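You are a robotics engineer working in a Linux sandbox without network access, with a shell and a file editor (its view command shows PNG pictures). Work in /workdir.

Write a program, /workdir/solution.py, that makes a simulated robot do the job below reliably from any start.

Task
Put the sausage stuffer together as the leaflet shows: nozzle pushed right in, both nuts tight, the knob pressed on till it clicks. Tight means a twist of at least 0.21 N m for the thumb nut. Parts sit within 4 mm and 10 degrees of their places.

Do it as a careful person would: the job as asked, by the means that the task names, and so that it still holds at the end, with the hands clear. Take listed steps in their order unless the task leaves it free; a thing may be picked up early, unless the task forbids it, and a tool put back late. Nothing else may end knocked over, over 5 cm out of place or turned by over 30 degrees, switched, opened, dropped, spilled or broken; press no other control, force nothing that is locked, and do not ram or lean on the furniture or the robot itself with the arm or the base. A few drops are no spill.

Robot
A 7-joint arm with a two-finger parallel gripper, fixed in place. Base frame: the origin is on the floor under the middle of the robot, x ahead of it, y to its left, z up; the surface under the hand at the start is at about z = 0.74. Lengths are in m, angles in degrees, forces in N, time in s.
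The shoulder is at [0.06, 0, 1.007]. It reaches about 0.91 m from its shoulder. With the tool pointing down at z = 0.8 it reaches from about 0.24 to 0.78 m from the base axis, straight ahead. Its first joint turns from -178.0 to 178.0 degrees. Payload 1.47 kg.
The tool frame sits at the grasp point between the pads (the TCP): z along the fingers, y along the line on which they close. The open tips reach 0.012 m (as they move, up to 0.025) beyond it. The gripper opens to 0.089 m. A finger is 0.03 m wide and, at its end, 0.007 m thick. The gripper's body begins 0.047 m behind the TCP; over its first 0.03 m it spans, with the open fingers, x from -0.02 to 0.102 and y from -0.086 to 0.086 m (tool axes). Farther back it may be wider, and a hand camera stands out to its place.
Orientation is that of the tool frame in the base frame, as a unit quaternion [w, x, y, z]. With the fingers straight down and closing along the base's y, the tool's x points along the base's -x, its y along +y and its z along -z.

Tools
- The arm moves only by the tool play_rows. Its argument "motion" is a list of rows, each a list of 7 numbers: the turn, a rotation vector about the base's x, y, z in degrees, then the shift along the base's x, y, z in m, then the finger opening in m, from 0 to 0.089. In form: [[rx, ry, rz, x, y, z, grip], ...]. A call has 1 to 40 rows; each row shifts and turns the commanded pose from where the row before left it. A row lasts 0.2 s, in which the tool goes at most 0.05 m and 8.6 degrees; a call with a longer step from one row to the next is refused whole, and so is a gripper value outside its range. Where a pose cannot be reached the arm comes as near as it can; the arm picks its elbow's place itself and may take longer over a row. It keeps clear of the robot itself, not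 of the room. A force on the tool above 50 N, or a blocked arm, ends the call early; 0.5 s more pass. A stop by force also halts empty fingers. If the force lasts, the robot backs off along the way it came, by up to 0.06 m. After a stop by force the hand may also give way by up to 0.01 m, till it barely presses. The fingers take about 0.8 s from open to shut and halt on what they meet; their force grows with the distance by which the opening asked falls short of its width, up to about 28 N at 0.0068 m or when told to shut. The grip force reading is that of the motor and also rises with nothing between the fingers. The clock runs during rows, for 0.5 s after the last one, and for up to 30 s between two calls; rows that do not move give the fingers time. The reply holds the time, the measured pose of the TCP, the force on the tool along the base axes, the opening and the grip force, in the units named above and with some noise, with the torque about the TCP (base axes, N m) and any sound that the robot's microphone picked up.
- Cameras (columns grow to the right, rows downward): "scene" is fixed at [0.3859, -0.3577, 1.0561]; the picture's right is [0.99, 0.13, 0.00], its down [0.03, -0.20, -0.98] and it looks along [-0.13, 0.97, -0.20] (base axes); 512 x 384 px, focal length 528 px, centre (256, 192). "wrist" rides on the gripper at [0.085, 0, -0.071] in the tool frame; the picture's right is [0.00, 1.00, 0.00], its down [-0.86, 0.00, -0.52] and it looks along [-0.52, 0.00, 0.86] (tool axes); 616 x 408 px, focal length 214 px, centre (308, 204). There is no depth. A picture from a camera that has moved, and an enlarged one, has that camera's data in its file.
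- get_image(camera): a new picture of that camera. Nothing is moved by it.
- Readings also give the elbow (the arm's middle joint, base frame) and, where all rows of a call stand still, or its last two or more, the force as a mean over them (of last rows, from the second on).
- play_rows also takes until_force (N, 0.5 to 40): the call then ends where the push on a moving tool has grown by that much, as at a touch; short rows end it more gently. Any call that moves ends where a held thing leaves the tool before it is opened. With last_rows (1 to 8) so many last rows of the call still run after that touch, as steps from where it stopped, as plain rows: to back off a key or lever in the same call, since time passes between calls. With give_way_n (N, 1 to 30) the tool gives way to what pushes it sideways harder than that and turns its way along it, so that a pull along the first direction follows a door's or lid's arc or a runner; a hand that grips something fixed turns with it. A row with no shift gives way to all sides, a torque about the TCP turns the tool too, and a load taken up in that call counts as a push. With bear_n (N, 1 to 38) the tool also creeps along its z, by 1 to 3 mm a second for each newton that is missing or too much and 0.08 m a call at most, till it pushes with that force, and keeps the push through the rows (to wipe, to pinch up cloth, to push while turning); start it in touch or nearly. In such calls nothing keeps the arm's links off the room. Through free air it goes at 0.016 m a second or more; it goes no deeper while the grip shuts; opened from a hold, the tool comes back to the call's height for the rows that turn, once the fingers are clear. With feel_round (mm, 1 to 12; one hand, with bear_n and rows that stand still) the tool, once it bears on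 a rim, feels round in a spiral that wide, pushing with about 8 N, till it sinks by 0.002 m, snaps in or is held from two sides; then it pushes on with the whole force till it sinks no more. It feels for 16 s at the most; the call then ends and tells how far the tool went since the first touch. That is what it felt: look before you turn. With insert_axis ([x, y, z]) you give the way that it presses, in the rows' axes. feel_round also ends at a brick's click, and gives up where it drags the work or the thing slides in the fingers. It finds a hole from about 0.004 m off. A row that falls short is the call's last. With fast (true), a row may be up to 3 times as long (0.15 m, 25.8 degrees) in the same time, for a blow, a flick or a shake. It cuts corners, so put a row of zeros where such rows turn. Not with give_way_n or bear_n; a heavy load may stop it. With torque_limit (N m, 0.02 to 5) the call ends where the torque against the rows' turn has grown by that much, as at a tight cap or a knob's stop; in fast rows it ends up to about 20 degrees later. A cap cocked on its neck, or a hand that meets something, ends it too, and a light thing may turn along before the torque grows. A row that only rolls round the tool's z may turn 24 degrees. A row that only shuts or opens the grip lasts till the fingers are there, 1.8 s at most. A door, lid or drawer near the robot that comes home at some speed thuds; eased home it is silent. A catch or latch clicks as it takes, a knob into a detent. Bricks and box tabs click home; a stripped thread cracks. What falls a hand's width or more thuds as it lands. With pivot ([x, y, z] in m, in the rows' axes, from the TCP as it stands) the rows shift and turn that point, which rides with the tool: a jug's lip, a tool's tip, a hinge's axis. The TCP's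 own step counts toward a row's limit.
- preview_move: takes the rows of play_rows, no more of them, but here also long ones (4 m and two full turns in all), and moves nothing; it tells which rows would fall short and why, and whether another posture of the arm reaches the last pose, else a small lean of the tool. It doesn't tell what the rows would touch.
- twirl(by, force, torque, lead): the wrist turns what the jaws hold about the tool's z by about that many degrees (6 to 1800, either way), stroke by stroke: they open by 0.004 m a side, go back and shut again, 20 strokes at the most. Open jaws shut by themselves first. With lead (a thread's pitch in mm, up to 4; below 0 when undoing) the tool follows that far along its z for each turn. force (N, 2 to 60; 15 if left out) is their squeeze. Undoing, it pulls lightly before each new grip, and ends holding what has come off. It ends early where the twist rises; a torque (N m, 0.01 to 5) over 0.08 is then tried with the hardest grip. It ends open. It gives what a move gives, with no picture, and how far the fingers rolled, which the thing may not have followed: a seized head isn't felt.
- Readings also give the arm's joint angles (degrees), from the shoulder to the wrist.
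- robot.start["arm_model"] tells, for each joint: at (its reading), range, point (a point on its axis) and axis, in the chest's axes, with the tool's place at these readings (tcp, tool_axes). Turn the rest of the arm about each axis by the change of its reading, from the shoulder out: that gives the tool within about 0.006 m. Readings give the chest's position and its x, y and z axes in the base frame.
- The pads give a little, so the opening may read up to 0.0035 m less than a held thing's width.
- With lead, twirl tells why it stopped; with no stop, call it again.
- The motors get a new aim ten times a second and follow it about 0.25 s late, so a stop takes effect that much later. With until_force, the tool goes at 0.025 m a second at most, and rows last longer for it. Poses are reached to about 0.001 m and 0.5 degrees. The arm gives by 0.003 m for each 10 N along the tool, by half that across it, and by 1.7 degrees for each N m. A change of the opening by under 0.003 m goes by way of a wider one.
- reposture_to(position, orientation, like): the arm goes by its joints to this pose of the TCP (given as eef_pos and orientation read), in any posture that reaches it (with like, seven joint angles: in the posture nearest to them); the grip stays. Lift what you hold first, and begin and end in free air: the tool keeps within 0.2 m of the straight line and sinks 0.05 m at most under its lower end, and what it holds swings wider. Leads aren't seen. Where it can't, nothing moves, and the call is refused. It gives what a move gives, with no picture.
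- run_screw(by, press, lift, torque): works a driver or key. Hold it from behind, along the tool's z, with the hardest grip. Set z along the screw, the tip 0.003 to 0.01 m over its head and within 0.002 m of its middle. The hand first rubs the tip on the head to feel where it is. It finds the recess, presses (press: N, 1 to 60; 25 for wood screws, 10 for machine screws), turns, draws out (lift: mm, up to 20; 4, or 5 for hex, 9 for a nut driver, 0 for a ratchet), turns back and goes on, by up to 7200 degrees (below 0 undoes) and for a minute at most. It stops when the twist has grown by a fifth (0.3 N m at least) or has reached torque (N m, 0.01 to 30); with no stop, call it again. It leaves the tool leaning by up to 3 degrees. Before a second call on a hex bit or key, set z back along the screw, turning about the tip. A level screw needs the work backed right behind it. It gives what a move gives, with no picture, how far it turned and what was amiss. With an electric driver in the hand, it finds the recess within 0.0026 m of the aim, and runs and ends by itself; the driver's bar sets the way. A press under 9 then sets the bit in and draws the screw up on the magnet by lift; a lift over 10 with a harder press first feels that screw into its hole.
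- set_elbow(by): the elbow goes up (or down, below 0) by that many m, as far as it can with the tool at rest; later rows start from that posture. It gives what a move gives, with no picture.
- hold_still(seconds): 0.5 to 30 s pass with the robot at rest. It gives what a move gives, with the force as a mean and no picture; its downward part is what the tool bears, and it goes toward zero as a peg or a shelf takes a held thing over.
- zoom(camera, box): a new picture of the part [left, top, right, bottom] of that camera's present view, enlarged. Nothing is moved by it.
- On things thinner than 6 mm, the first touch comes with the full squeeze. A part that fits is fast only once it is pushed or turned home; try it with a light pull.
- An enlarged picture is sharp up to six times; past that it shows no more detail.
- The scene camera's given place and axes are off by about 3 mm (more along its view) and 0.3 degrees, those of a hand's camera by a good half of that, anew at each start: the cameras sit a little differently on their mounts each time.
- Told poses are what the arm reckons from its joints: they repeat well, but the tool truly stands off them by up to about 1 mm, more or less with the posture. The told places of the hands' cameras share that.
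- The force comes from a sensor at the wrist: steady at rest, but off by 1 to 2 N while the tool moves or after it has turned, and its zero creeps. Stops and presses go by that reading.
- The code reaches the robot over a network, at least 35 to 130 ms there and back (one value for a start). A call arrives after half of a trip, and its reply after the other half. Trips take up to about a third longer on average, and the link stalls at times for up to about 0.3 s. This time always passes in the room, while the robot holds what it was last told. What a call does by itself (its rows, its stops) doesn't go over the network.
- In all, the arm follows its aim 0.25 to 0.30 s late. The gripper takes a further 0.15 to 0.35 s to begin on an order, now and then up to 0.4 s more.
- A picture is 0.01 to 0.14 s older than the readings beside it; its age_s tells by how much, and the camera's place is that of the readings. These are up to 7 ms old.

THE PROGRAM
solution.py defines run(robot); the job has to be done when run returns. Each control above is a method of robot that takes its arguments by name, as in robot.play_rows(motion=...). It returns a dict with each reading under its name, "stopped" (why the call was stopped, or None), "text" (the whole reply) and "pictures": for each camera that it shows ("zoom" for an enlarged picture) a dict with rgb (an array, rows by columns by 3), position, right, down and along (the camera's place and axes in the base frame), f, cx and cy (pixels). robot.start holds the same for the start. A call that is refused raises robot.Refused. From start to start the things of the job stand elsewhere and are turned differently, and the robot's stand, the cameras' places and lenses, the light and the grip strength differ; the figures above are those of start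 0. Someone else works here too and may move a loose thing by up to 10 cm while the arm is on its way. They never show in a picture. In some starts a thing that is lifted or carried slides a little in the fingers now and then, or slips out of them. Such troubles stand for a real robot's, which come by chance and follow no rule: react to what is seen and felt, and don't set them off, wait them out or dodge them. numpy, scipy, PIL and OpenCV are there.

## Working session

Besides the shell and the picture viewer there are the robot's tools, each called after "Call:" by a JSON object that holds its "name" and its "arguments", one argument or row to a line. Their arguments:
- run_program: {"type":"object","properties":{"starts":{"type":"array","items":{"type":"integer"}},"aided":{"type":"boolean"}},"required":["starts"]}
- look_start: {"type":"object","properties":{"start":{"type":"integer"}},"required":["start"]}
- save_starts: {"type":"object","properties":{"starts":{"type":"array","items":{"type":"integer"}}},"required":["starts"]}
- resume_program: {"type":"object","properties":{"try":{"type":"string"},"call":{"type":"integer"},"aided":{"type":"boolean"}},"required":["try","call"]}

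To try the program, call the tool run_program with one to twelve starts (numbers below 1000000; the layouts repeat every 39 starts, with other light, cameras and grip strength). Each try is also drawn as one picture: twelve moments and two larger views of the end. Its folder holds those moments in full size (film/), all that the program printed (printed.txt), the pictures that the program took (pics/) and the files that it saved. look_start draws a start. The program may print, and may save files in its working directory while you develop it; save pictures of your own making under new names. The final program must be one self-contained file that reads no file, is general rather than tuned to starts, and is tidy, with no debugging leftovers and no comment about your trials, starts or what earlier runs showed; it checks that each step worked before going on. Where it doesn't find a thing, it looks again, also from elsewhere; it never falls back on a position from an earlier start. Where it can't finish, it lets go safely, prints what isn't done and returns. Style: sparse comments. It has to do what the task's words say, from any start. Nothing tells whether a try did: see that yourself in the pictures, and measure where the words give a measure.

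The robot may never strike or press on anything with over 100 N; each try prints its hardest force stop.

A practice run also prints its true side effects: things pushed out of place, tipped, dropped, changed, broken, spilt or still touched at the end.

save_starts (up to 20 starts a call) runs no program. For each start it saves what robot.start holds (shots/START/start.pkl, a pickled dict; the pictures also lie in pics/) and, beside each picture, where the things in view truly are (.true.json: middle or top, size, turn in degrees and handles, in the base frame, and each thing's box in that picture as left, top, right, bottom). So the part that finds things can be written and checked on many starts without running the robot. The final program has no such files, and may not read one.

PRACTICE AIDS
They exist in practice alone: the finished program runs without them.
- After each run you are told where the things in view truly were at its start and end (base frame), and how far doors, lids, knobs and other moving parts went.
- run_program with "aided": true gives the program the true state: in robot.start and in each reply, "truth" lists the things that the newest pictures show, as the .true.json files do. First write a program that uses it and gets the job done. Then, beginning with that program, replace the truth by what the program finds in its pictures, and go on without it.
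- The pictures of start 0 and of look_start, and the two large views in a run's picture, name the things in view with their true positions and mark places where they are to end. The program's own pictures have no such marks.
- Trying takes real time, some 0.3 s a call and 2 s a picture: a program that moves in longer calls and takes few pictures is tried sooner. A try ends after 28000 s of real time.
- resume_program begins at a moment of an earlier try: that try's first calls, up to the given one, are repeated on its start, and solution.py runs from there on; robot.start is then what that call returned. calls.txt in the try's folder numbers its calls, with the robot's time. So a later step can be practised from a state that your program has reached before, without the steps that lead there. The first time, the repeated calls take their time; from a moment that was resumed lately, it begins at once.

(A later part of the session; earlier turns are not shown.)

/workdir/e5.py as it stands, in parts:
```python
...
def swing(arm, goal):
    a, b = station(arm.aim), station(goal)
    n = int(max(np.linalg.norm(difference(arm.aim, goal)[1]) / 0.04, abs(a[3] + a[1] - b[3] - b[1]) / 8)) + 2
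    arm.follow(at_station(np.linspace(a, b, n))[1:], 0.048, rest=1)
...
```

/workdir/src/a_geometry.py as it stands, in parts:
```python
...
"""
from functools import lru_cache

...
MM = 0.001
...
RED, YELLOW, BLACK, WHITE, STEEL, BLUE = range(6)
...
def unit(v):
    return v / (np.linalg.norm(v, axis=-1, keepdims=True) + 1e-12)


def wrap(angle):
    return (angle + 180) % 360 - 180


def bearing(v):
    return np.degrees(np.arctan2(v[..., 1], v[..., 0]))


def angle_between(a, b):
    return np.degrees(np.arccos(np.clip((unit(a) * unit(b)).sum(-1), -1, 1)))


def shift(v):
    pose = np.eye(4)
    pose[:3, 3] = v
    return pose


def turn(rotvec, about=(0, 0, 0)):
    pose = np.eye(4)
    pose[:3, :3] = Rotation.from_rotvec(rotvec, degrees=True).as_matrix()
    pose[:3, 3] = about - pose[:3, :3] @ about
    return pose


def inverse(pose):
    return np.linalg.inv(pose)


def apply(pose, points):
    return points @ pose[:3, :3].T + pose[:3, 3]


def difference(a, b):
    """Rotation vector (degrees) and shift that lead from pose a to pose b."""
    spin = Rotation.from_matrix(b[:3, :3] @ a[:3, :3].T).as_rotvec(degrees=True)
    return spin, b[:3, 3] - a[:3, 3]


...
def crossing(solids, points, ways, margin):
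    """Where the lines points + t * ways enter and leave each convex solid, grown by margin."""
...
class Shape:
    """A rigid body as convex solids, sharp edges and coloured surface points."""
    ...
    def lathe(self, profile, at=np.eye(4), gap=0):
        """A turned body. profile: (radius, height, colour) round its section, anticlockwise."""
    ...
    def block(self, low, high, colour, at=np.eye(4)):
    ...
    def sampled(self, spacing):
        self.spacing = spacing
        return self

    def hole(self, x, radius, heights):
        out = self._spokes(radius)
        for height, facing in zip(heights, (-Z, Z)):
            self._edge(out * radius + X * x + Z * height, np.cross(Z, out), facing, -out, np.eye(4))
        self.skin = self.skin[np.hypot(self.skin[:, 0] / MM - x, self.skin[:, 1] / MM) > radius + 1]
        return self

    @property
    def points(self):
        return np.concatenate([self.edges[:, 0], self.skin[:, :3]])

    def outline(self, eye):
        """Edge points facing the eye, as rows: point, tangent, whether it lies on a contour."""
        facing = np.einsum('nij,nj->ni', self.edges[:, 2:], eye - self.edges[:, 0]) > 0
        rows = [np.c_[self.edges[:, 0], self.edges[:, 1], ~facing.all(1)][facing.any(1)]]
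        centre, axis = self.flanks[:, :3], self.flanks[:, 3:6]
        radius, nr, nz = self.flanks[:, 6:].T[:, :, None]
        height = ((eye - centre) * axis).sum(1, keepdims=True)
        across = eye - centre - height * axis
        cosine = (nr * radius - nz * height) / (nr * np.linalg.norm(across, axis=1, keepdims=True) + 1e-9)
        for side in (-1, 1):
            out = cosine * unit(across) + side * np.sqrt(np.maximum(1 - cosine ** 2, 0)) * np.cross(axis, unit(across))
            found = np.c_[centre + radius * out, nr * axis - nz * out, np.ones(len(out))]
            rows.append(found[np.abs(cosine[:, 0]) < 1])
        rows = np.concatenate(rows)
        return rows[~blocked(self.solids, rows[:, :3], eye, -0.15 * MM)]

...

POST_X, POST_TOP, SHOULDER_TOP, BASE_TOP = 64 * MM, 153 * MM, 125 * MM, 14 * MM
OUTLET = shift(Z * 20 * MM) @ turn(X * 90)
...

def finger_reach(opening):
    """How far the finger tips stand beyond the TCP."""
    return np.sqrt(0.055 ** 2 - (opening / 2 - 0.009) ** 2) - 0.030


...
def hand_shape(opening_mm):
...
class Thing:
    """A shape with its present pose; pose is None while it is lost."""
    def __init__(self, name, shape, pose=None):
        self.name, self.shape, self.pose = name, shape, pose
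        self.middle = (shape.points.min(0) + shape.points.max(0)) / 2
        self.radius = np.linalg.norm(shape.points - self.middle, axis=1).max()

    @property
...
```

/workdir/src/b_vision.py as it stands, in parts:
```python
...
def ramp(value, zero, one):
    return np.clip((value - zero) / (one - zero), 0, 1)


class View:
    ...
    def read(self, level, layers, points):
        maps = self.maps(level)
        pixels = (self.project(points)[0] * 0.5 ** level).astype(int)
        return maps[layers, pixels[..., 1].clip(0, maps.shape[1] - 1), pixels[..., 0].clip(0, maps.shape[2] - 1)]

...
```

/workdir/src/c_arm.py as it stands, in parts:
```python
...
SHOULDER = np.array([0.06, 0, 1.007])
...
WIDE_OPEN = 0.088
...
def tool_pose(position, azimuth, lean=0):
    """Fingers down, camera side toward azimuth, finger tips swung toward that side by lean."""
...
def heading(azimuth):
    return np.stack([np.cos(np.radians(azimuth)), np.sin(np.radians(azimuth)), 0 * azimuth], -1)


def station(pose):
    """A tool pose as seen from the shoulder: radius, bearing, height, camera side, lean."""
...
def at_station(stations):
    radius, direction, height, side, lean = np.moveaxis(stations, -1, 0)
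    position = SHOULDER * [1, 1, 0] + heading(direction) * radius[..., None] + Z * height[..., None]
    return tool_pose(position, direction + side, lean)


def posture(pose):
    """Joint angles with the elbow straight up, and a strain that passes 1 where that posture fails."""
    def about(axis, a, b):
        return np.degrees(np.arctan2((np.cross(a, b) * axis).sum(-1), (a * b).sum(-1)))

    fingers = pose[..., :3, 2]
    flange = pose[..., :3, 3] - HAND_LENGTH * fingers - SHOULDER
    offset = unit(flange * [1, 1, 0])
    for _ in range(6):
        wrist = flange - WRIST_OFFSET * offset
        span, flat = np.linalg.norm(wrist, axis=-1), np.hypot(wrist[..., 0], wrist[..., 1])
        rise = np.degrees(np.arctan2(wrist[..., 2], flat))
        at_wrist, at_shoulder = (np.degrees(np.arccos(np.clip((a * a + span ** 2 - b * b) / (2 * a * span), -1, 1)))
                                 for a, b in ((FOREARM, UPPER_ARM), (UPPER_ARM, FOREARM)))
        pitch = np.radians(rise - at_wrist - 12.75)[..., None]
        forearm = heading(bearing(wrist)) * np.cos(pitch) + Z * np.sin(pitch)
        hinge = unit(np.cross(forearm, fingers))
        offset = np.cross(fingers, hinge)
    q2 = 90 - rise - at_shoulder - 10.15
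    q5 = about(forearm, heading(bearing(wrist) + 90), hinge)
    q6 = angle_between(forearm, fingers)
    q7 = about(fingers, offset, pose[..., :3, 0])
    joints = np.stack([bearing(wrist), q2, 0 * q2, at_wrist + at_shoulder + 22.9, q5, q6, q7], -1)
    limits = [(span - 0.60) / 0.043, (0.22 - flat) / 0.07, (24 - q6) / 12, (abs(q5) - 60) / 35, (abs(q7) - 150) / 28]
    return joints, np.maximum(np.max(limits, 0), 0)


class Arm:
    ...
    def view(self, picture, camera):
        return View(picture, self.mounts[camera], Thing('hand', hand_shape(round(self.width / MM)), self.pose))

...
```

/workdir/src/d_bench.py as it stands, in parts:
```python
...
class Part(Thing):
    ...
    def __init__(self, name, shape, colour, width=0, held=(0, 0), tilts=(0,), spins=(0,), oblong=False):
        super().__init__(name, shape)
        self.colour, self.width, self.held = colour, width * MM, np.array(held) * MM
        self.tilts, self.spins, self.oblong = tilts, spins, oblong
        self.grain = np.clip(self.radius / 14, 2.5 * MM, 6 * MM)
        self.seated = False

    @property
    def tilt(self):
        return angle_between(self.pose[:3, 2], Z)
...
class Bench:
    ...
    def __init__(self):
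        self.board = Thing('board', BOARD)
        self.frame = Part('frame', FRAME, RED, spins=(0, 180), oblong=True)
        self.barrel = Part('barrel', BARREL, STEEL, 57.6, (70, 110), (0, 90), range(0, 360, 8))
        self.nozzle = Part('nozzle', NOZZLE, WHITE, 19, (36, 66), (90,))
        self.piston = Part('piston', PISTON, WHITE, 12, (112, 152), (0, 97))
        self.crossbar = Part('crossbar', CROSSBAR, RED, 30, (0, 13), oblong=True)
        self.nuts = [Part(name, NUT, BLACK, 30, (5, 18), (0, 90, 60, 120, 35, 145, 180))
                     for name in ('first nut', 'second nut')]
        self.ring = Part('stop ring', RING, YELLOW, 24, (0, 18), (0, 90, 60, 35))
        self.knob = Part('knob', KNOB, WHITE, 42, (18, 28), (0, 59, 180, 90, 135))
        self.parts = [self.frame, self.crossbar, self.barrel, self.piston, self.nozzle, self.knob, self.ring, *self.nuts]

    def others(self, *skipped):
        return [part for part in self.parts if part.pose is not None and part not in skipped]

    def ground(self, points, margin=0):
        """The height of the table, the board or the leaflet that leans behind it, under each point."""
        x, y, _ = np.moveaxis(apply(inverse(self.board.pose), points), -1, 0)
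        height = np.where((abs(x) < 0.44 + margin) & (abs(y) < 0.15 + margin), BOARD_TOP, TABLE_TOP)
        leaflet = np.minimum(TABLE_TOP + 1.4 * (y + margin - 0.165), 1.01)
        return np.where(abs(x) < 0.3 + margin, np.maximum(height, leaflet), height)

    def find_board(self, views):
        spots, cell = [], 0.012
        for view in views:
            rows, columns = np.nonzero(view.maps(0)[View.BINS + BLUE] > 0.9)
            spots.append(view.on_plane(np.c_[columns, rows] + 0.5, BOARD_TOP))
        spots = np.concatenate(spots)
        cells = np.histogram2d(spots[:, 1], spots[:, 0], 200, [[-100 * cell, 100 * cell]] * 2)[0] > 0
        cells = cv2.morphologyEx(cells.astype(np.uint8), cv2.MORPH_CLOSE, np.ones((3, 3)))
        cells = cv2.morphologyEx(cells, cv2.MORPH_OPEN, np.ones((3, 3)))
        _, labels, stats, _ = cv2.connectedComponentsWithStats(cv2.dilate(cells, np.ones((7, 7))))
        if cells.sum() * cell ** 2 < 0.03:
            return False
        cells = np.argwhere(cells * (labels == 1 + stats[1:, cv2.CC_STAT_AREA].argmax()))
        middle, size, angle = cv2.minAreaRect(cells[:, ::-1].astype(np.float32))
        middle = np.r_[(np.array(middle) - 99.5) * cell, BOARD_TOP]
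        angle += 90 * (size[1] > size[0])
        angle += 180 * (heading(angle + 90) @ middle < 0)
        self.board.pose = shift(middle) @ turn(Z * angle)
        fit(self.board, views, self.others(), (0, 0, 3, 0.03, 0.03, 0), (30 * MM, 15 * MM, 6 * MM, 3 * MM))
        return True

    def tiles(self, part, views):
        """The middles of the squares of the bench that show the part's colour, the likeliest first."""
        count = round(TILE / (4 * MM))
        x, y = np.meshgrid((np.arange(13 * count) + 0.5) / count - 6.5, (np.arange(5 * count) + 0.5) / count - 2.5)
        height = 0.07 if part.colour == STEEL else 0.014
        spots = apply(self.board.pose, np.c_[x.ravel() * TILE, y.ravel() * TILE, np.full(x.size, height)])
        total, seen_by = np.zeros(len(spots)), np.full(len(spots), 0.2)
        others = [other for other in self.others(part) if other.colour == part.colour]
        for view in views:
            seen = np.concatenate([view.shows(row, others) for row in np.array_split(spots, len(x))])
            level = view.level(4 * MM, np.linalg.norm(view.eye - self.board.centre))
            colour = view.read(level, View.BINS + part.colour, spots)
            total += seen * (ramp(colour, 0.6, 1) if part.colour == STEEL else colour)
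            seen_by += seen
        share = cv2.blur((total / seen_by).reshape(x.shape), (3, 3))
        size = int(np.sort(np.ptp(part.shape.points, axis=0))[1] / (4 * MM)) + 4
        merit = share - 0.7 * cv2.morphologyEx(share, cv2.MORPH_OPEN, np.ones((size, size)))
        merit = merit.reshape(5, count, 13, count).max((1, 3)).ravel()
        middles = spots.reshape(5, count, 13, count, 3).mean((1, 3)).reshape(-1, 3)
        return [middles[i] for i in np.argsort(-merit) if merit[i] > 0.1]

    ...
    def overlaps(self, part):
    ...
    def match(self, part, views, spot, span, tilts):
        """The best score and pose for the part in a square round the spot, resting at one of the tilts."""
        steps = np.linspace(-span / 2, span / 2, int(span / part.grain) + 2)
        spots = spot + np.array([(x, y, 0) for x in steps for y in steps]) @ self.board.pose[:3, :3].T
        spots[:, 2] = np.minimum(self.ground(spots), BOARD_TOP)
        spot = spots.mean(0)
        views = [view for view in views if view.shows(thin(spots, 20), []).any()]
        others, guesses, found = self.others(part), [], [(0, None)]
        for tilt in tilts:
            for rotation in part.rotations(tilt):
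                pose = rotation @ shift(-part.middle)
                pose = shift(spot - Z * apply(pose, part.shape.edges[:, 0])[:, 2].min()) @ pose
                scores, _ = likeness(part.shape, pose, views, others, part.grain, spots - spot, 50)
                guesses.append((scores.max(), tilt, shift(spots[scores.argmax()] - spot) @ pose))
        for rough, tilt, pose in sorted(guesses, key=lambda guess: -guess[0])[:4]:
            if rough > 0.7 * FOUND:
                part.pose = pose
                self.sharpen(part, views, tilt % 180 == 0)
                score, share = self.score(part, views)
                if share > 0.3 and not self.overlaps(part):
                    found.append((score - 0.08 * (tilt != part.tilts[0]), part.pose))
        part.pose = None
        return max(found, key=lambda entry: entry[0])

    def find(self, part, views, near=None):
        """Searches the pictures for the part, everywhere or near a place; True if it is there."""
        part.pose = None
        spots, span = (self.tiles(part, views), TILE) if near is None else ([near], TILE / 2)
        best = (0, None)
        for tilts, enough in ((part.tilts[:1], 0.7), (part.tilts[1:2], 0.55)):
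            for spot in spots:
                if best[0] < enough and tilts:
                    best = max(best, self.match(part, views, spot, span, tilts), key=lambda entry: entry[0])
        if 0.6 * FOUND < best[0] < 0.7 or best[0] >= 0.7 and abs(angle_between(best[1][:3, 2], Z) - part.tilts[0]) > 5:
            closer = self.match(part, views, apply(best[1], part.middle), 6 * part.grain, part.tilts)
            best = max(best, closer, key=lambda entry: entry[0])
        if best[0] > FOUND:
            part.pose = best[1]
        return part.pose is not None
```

```bash
cd /workdir && python3 - <<'EOF'
s=open('src/a_geometry.py').read()
a=s.index("POST_X, POST_TOP"); b=s.index("def finger_reach")
s=s[:a]+'''POST_X = 64 * MM
OUTLET = shift(Z * 20 * MM) @ turn(X * 90)

BOARD = Shape(25).block((-440, -150, -14), (440, 150, 0), BLUE)
CRADLE = Shape().block((-18, -17, 4), (18, 1, 15), BLUE).block((-18, -17, 71), (18, 1, 82), BLUE)
FRAME = Shape(11).block((-89.7, -49.8, 0), (89.7, 49.8, 11.5), RED).sampled(5)
FRAME.lathe([(31, 14, RED), (36, 14, RED), (36, 27.5, RED), (31, 27.5, RED)], gap=29)
for post_x in (-POST_X, POST_X):
    FRAME.lathe([(0, 14, STEEL), (7, 14, STEEL), (7, 125, STEEL), (4, 125, STEEL), (4, 151, STEEL),
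                 (3, 153, STEEL), (0, 153, STEEL)], shift(X * post_x))
BARREL = Shape(6).lathe([(0, 0, STEEL), (28.8, 0, STEEL), (28.8, 110, STEEL), (25.4, 110, STEEL),
                         (25.4, 4, STEEL), (0, 4, STEEL)]).sampled(3)
BARREL.lathe([(9.2, 28, STEEL), (12, 28, STEEL), (12, 51.5, STEEL), (9.2, 51.5, STEEL)], OUTLET)
NOZZLE = Shape().lathe([(4.5, 0, WHITE), (7.7, 0, WHITE), (7.7, 18, WHITE), (13, 18, WHITE), (13, 24.2, WHITE),
                        (10.2, 24.2, WHITE), (7.5, 87.7, WHITE), (4.5, 87.7, WHITE)])
PISTON = Shape(5).lathe([(0, 0, WHITE), (25.4, 0, STEEL), (25.4, 18, WHITE), (6, 18, STEEL), (6, 154.2, STEEL),
                         (4, 154.2, STEEL), (4, 165.8, STEEL), (3, 167, STEEL), (0, 167, STEEL)])
CROSSBAR = Shape(5).block((-80, -15, 0), (80, 15, 13), RED)
CROSSBAR.hole(-64, 4.7, (0, 13)).hole(0, 7, (0, 13)).hole(64, 4.7, (0, 13))
NUT = Shape(3).lathe([(4.2, 0, YELLOW), (8, 0, YELLOW), (8, 7.5, BLACK), (15, 7.5, BLACK), (15, 18, BLACK),
                      (4.2, 18, BLACK)])
RING = Shape(3).lathe([(6.5, 0, YELLOW), (12, 0, YELLOW), (12, 17.8, YELLOW), (6.5, 17.8, YELLOW)])
KNOB = Shape().lathe([(4.5, 0, WHITE), (10, 0, WHITE), (10, 18, WHITE), (21, 18, WHITE), (21, 28.2, WHITE),
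                      (15, 34, WHITE), (0, 34, WHITE)])


'''+s[b:]
s=s.replace('''    @property
    def points(self):
        return np.concatenate([self.edges[:, 0], self.skin[:, :3]])
''','''    @cached_property
    def points(self):
        return np.concatenate([self.edges[:, 0], self.skin[:, :3]])
''').replace("from functools import lru_cache","from functools import cached_property, lru_cache\nfrom typing import NamedTuple")
s=s.replace('''        self.middle = (shape.points.min(0) + shape.points.max(0)) / 2
        self.radius = np.linalg.norm(shape.points - self.middle, axis=1).max()
''','''        self.middle, self.radius = shape.bounds
''').replace('''    def outline(self, eye):''','''    @cached_property
    def bounds(self):
        middle = (self.points.min(0) + self.points.max(0)) / 2
        return middle, np.linalg.norm(self.points - middle, axis=1).max()

    def outline(self, eye):''')
s=s.replace('''def apply(pose''','''def swing(a, b):
    """The smallest turn that takes direction a to direction b."""
    return turn(unit(np.cross(a, b)) * angle_between(a, b))


def apply(pose''')
s+='''

def hand_at(pose, opening):
    return Thing('hand', hand_shape(round(opening / MM)), pose)
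'''
open('src/a_geometry.py','w').write(s)

s=open('src/c_arm.py').read()
s=s.replace("Thing('hand', hand_shape(round(self.width / MM)), self.pose)","hand_at(self.pose, self.width)")
s=s.replace('''    limits = [(span - 0.60) / 0.043, (0.22 - flat) / 0.07, (24 - q6) / 12, (abs(q5) - 60) / 35, (abs(q7) - 150) / 28]
''','''    camera = pose[..., :3, 3] + pose[..., :3, :3] @ np.array([0.1, 0, -0.07]) - SHOULDER
    limits = [(span - 0.60) / 0.043, (0.19 - span) / 0.05, (0.16 - flat) / 0.05, (24 - q6) / 12, (abs(q5) - 60) / 35,
              (abs(q7) - 150) / 28, (0.16 - np.hypot(camera[..., 0], camera[..., 1])) / 0.06]
''')
open('src/c_arm.py','w').write(s)

s=open('src/d_bench.py').read()
s=s.replace("(36, 66)","(34, 64)").replace("30, (5, 18)","30, (7.5, 18)")
s=s.replace('''        self.seated = False

''','''        self.seated = False
        self.views = []

''').replace('''        self.board = Thing('board', BOARD)
''','''        self.board, self.cradle = Thing('board', BOARD), Thing('cradle', CRADLE)
''').replace("return [part for part in self.parts if part.pose","return [part for part in (*self.parts, self.cradle) if part.pose")
s=s.replace("if other.colour == part.colour]","if other is not self.cradle and other.colour == part.colour]")
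s=s.replace('''    def find_board''','''    def rise(self, bodies, obstacles, aside, under):
        """How far the bodies must go up to stand clear above the ground and the obstacles."""
        points = np.concatenate([body.points for body in bodies])
        need = (self.ground(points, min(aside, under)) + under - points[:, 2]).max()
        cloud = np.concatenate([points[:0]] + [thing.points for thing in obstacles])
        cloud = cloud[((cloud > points.min(0) - aside - 0.03) & (cloud < points.max(0) + [aside, aside, 1])).all(1)]
        solids = np.concatenate([body.solids for body in bodies])
        margins = aside * np.hypot(solids[..., :1], solids[..., 1:2]) + under * abs(solids[..., 2:3])
        enter, leave = crossing(solids, cloud, Z, margins)
        return np.max(-enter[enter < leave], initial=need)

    def find_board''')
s=s.replace('''                if share > 0.3 and not self.overlaps(part):
                    found.append((score - 0.08 * (tilt != part.tilts[0]), part.pose))''','''                sunk = (self.ground(part.points, -4 * MM) - part.points[:, 2]).max()
                if abs(sunk) < 8 * MM and not self.overlaps(part):
                    found.append((score * ramp(share, 0.15, 0.6) - 0.08 * (tilt != part.tilts[0]), part.pose))''')
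s=s.replace('''            part.pose = best[1]
        return''','''            part.pose, part.views = best[1], list(views)
        return''')
open('src/d_bench.py','w').write(s)
EOF
cat > src/e_plan.py <<'EOF'


# ---------------------------------------------------------------- planning

CRUISE = 0.975
LEANS = (0, 10, -10, 20, -20, 30, -30, 45, -45, 60, -60)
ANY_TURN = tuple(range(0, 360, 15))


class Seat(NamedTuple):
    """Where a part goes: its pose on a base, how deep it slides in along its z, and equally good turns."""
    base: Thing
    offset: np.ndarray
    depth: float = 0
    turns: tuple = ANY_TURN

    @property
    def pose(self):
        return self.base.pose @ self.offset


class Plan(NamedTuple):
    pick: np.ndarray
    place: np.ndarray
    seat: Seat
    opening: float


def facing(pose):
    """The bearing of a standing part's x axis or of a lying part's z axis."""
    return np.where(abs(pose[..., 2, 2]) > 0.95, bearing(pose[..., :3, 0]), bearing(pose[..., :3, 2]))


def raised(pose, by):
    return shift(Z * by) @ pose


class Planner:
    """Chooses grips and routes that keep the hand and its load clear of everything on the bench."""

    def __init__(self, bench):
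        self.bench = bench

    def route(self, start, goal, opening, load=None, hold=None, lowest=0):
        """Tool poses from start to goal, no higher than need be; None if the arm cannot do it."""
        ends = station(start), station(goal)
        sweep = ends[1] - ends[0]
        length = np.linalg.norm(difference(start, goal)[1][:2])
        count = int(max(length / 0.02, abs(sweep[1] + sweep[3]) / 8, abs(sweep[4]) / 6)) + 2
        stations = np.linspace(*ends, count)
        obstacles = self.bench.others(load)
        short = length < 0.012 and abs(sweep[1] + sweep[3]) < 8 and abs(sweep[4]) < 8
        for margin, floor in ((0.028, lowest), (0.028, 0), (0.014, 0), (0.007, 0)):
            heights = np.maximum(min(ends[0][2], ends[1][2]), floor) + np.zeros(count)
            heights[[0, -1]] = np.maximum(heights[[0, -1]], stations[[0, -1], 2])
            for i, pose in enumerate(at_station(stations)):
                bodies = [hand_at(pose, opening)] + ([Thing('load', load.shape, pose @ hold)] if load else [])
                heights[i] = max(heights[i], pose[2, 3] + self.bench.rise(bodies, obstacles, margin, margin))
            apart = abs(np.arange(count)[:, None] - np.arange(count))
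            heights = (heights - 0.025 * np.maximum(apart - 1, 0)).max(1)
            heights = np.minimum(np.maximum.accumulate(heights), np.maximum.accumulate(heights[::-1])[::-1])
            poses = at_station(np.c_[stations[:, :2], heights, stations[:, 3:]])
            if short or posture(poses)[1].max() < 1:
                return [goal] if short else [*poses, goal]
        return None

    def hover(self, part, pick, opening):
        """The pose over the pick with the finger tips just above the part."""
        return raised(pick, part.points[:, 2].max() + 0.02 - hand_at(pick, opening).points[:, 2].min())

    def grips(self, part, tilt):
        """Ways to take the part that let it be set down at the tilt, as (tool pose, lean there, cost)."""
        axis, upright = part.pose[:3, 2], abs(part.pose[2, 2]) > 0.95
        azimuths = ANY_TURN if upright and not part.oblong else facing(part.pose) + np.array([0, 180])
        line = apply(part.pose, np.outer(np.linspace(*part.held, 12), Z))
        corners = hand_shape(round(part.width / MM)).edges[:, 0]
        reach = finger_reach(part.width)
        for azimuth in azimuths:
            slope = np.degrees(np.arctan2(axis @ heading(azimuth), axis[2]))
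            for swung in {wrap(slope - tilt), wrap(slope + tilt)}:
                turned = turn(heading(azimuth - 90) * swung)[:3, :3]
                new_up = Z @ turned
                for lean in LEANS:
                    if abs(lean + swung) > 62 or abs(lean) > 30 and abs(swung) < 15:
                        continue
                    for along in (0,) if upright or part.name == 'nozzle' else (0, 5 * MM, -5 * MM, 10 * MM, -10 * MM):
                        pose = tool_pose(line.mean(0) + axis * along, azimuth, lean) @ shift(Z * (0.02 - reach))
                        if abs(swung) > 15:
                            low = (part.points @ new_up).min() - (apply(pose, corners) @ new_up).min()
                            pose = shift(new_up * max(low + 2 * MM, 0)) @ pose
                        points = apply(pose, corners)
                        pose = raised(pose, max((self.bench.ground(points, 2 * MM) + 2.5 * MM - points[:, 2]).max(), 0))
                        x, _, z = apply(inverse(pose), line).T
                        covered = ((abs(x) < 0.014) & (z < reach - 1.5 * MM)).mean() * np.ptp(part.held)
                        if covered > 4.5 * MM:
                            yield pose, lean + swung, 2 * ramp(covered, 10 * MM, 4 * MM) + 20 * abs(along)

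    def room(self, tools, width, obstacles, load=None):
        """The cost of how near the open hand comes to the obstacles, and the opening to use."""
        for cost, spare, margin in ((0, 20, 12), (0.5, 16, 7), (1.5, 10, 3)):
            opening = min(width + spare * MM, WIDE_OPEN)
            if all(self.bench.rise([hand_at(tool, opening)], obstacles, margin * MM, 0.5 * MM) <= 0 for tool in tools) \
                    and (load is None or self.bench.rise([hand_at(tools[0], opening)], [load], MM, 0.5 * MM) <= 0):
                return cost, opening
        return np.inf, None

    def plan(self, part, seats, tool, holding=False, skipped=()):
        """The best way to bring the part to one of the seats, or None. tool: where the hand is now."""
        tilt = angle_between(seats[0].pose[:3, 2], Z)
        if holding:
            slope = np.degrees(np.arctan2(part.pose[:3, 2] @ heading(station(tool)[[1, 3]].sum()), part.pose[2, 2]))
            grips = [(tool, station(tool)[4] + min(slope - tilt, slope + tilt, key=abs), 0)]
        else:
            grips = list(self.grips(part, tilt))
        if not grips:
            return None
        picks, leans, costs = (np.array(column) for column in zip(*grips))
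        holds = inverse(picks) @ part.pose
        hovers = np.array([self.hover(part, pick, part.width) for pick in picks])
        strain = np.maximum(posture(picks)[1], posture(hovers)[1]) * (not holding)
        costs = costs + np.where(strain < 1, 2 * strain ** 2, np.inf) + 0.03 * (abs(station(picks)[:, 4]) + abs(leans))
        costs += 0.001 * abs(station(picks)[:, 3] - station(tool)[3])
        if part.name == 'barrel':
            costs += 2 * ramp(angle_between(picks[:, :3, 0] * [1, 1, 0], -part.pose[:3, 1]), 90, 150)

        spots = [seat._replace(offset=turn(Z * spin, seat.offset[:3, 3]) @ seat.offset, turns=(0,))
                 for seat in seats for spin in seat.turns]
        targets = np.array([spot.pose for spot in spots])
        azimuths = facing(targets) - facing(tool_pose(np.zeros(3), 0, leans) @ holds)[:, None]
        places = tool_pose(np.zeros(3), azimuths, leans[:, None])
        places[..., :3, 3] = targets[:, :3, 3] - (places @ holds[:, None])[..., :3, 3]
        entries = places.copy()
        entries[..., :3, 3] += targets[:, :3, 2] * (seats[0].depth + 0.015) if seats[0].depth else Z * 0.015
        strain = np.maximum(posture(places)[1], posture(entries)[1])
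        costs = costs[:, None] + np.where(strain < 1, 2 * strain ** 2, np.inf)
        costs += 0.001 * abs(station(places)[..., 3] - station(picks)[:, 3:4])
        costs += np.linalg.norm(targets[:, :3, 3] - part.centre, axis=1)

        obstacles = self.bench.others(part, *skipped)
        loose = [thing for thing in obstacles if not seats[0].depth or thing is not self.bench.frame
                 and not getattr(thing, 'seated', False)]
        at_pick, best, best_cost, tests, routes = {}, None, np.inf, 0, 0
        for i, j in zip(*np.unravel_index(np.argsort(costs, axis=None), costs.shape)):
            if costs[i, j] >= best_cost or tests > 500 or routes > 25:
                break
            if i not in at_pick:
                at_pick[i] = (0, part.width) if holding else self.room([picks[i]], part.width, obstacles, part)
            cost, opening = costs[i, j] + at_pick[i][0], at_pick[i][1]
            if cost >= best_cost:
                continue
            tests += 1
            cost += self.room([places[i, j], entries[i, j]], part.width, obstacles)[0]
            loads = [Thing('load', part.shape, pose @ holds[i]) for pose in (places[i, j], entries[i, j])]
            if cost >= best_cost or self.bench.rise(loads, loose, 8 * MM, -2 * MM) > 0:
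                continue
            routes += 1
            if skipped or self.route(picks[i], entries[i, j], part.width, part, holds[i]):
                best, best_cost = Plan(picks[i], places[i, j], spots[j], opening), cost
        return best

    def corridor(self):
        """Points along the way by which the nozzle comes in."""
        return apply(self.bench.frame.pose, np.outer(np.linspace(0.05, 0.165, 12), -Y))

    def parking(self, part, tilt, avoid=()):
        """Free seats on the board for the part at the given tilt."""
        board, rotation = self.bench.board, turn(X * tilt)
        outline = apply(rotation, part.shape.points)
        extent = np.hypot(outline[:, 0], outline[:, 1]).max() if tilt == 0 or part.radius < 0.04 else 0.06
        taken = np.concatenate([self.corridor(), *(thing.points[::3] for thing in (*self.bench.others(part), *avoid))])
        choices = []
        for x in np.arange(-0.39, 0.4, 0.03):
            for y in np.arange(-0.09, 0.1, 0.03):
                spot = apply(board.pose, np.array([x, y, 0]))
                gap = np.linalg.norm((taken - spot)[:, :2], axis=1).min() - extent
                radius = np.linalg.norm((spot - SHOULDER)[:2])
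                if gap > 0.02 and abs(y) + extent < 0.15:
                    cost = np.linalg.norm(spot - part.centre) + 8 * max(0.07 - gap, 0) + 3 * max(abs(radius - 0.45) - 0.09, 0)
                    choices.append((cost, x, y))
        return [Seat(board, shift([x, y, -outline[:, 2].min()]) @ rotation) for _, x, y in sorted(choices)[:12:2]]

    def lookout(self, point, distance, view, sides, load=None, hold=None):
        """A tool pose whose camera looks down at the point from about that distance; None if there is none."""
        top = np.degrees(np.arctan2(-view[0], view[2]))
        for lean in (15, 25, 5, 35, 0, -15):
            for azimuth in sides:
                pose = tool_pose(np.zeros(3), azimuth, lean)
                ray = pose[:3, :3] @ [-np.sin(np.radians(top)), 0, np.cos(np.radians(top))]
                pose[:3, 3] = point - ray * distance - pose[:3, :3] @ [0.085, 0, -0.071]
                bodies = [hand_at(pose, WIDE_OPEN)] + ([Thing('load', load.shape, pose @ hold)] if load else [])
                pose = raised(pose, max(self.bench.rise(bodies, self.bench.others(load), 0.025, 0.025), 0))
                if posture(pose)[1] < 0.7:
                    return pose
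        return None
EOF
python3 t_survey.py 'runs/016_*'
```

```text
runs/016_start0 mount [-0.11  0.09  0.05] [-0.  -0.6 -1.7]
    frame [1 1 1] s0.72 tl0/0 y-0.1 0s | crossbar LOST 3s | barrel [-173 -195  -24] s0.52 tl96/0 y-113.3 37s | piston [0 0 1] s0.79 tl0/0 0s | nozzle [-1 -1  1] s0.77 tl90/90 y0.0 0s | knob [0 0 0] s0.69 tl0/0 1s | p ring [0 0 0] s0.50 tl0/0 2s | st nut [0 1 0] s0.74 tl0/0 0s | second nut LOST 14s
runs/016_start1 mount [-0.02  0.11  0.05] [ 0.6 -1.8 -0.8]
    frame [-1  1  0] s0.70 tl0/0 y0.0 0s | ossbar [-1  2  0] s0.87 tl0/0 y-0.2 1s | barrel [ 309 -143    1] s0.55 tl85/0 y-144.7 36s | piston [-1  1  1] s0.80 tl0/0 0s | nozzle [-2  1  1] s0.79 tl91/90 y-0.2 2s | knob [-1  1  0] s0.55 tl0/0 1s | p ring [-1  1  0] s0.69 tl0/0 1s | st nut [-1  1  0] s0.81 tl0/0 0s | nd nut [-1  1  0] s0.81 tl0/0 0s
runs/016_start11 mount [-0.2   0.17  0.1 ] [-0.5  0.2 -1.5]
    frame [1 0 0] s0.63 tl0/0 y-0.1 0s | ossbar [1 1 0] s0.64 tl0/0 y0.3 2s | barrel [ 3 -2  0] s0.55 tl0/0 y14.1 3s | piston [1 1 1] s0.76 tl0/0 0s | nozzle [ 0 -1  2] s0.79 tl91/90 y-0.2 1s | knob [1 1 0] s0.74 tl0/0 0s | p ring [1 1 0] s0.66 tl0/0 0s | st nut [1 1 0] s0.80 tl0/0 0s | nd nut [1 1 0] s0.76 tl0/0 0s
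runs/016_start17 mount [-0.05 -0.02 -0.01] [ 0.7 -1.6 -0.8]
    frame [-2  1  0] s0.72 tl0/0 y0.2 0s | ossbar [-2  1  0] s0.75 tl0/0 y0.2 1s | barrel [-2  1  0] s0.67 tl0/0 y0.0 4s | piston [-3  1  1] s0.78 tl0/0 0s | nozzle [-3  0  1] s0.81 tl92/90 y-0.1 2s | knob [-1  1  0] s0.60 tl0/0 1s | p ring [-5  0  1] s0.61 tl103/90 1s | st nut [-2  1  0] s0.94 tl0/0 0s | nd nut [-1  1 -1] s0.56 tl58/56 15s
runs/016_start18 mount [-0.19 -0.03 -0.04] [1.1 1.8 3. ]
    frame [ 0 -1  0] s0.73 tl0/0 y-0.0 0s | ossbar [ 0 -2  0] s0.92 tl0/0 y0.4 1s | barrel [ -6 -10   0] s0.54 tl0/0 y49.7 38s | piston [ 0 -2  1] s0.84 tl0/0 0s | nozzle [-1 -2  2] s0.82 tl91/90 y-0.2 0s | knob [ 0 -1  0] s0.56 tl0/0 1s | p ring [ 0 -1  0] s0.90 tl0/0 0s | st nut [ 0 -1  0] s0.91 tl0/0 0s | nd nut [1 0 3] s0.53 tl132/90 12s
runs/016_start19 mount [ 0.01 -0.06 -0.02] [-0.7  0.3 -3.2]
    frame [0 1 1] s0.74 tl0/0 y0.1 0s | ossbar [-1  0  0] s0.82 tl0/0 y179.9 2s | barrel [ 0 -1  0] s0.60 tl0/0 y0.8 5s | piston [0 1 1] s0.76 tl0/0 0s | nozzle [-2  0  0] s0.79 tl90/90 y0.0 2s | knob [-1  0  0] s0.56 tl0/0 1s | p ring [-1  0  0] s0.87 tl0/0 0s | st nut [-1  1  0] s0.83 tl0/0 0s | nd nut [-1  0  0] s0.91 tl0/0 0s
runs/016_start22 mount [-0.22 -0.04 -0.02] [ 0.1  2.4 -2.4]
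    frame [0 1 1] s0.69 tl0/0 y0.1 0s | ossbar [1 1 0] s0.81 tl0/0 y179.6 1s | barrel [0 1 0] s0.61 tl0/0 y-0.1 3s | piston [0 1 1] s0.76 tl0/0 0s | nozzle [-1  0  0] s0.75 tl90/90 y-0.1 1s | knob [0 1 0] s0.70 tl0/0 1s | p ring [0 1 0] s0.61 tl0/0 0s | st nut [0 0 0] s0.81 tl0/0 0s | nd nut [0 1 0] s0.85 tl0/0 0s
runs/016_start3 mount [ 0.01 -0.01  0.02] [-1.3 -0.4 -2.5]
    frame [ 1 -2  1] s0.72 tl0/0 y-0.2 0s | crossbar LOST 2s | barrel [ 1 -2  0] s0.61 tl0/0 y0.3 4s | piston [ 0 -2  1] s0.76 tl0/0 0s | nozzle [ 0 -3  1] s0.64 tl90/90 y-0.1 20s | knob [ 0 -3  0] s0.60 tl0/0 1s | p ring [ 0 -2  0] s0.64 tl0/0 0s | st nut [ 0 -2  0] s0.74 tl0/0 0s | second nut LOST 13s
```

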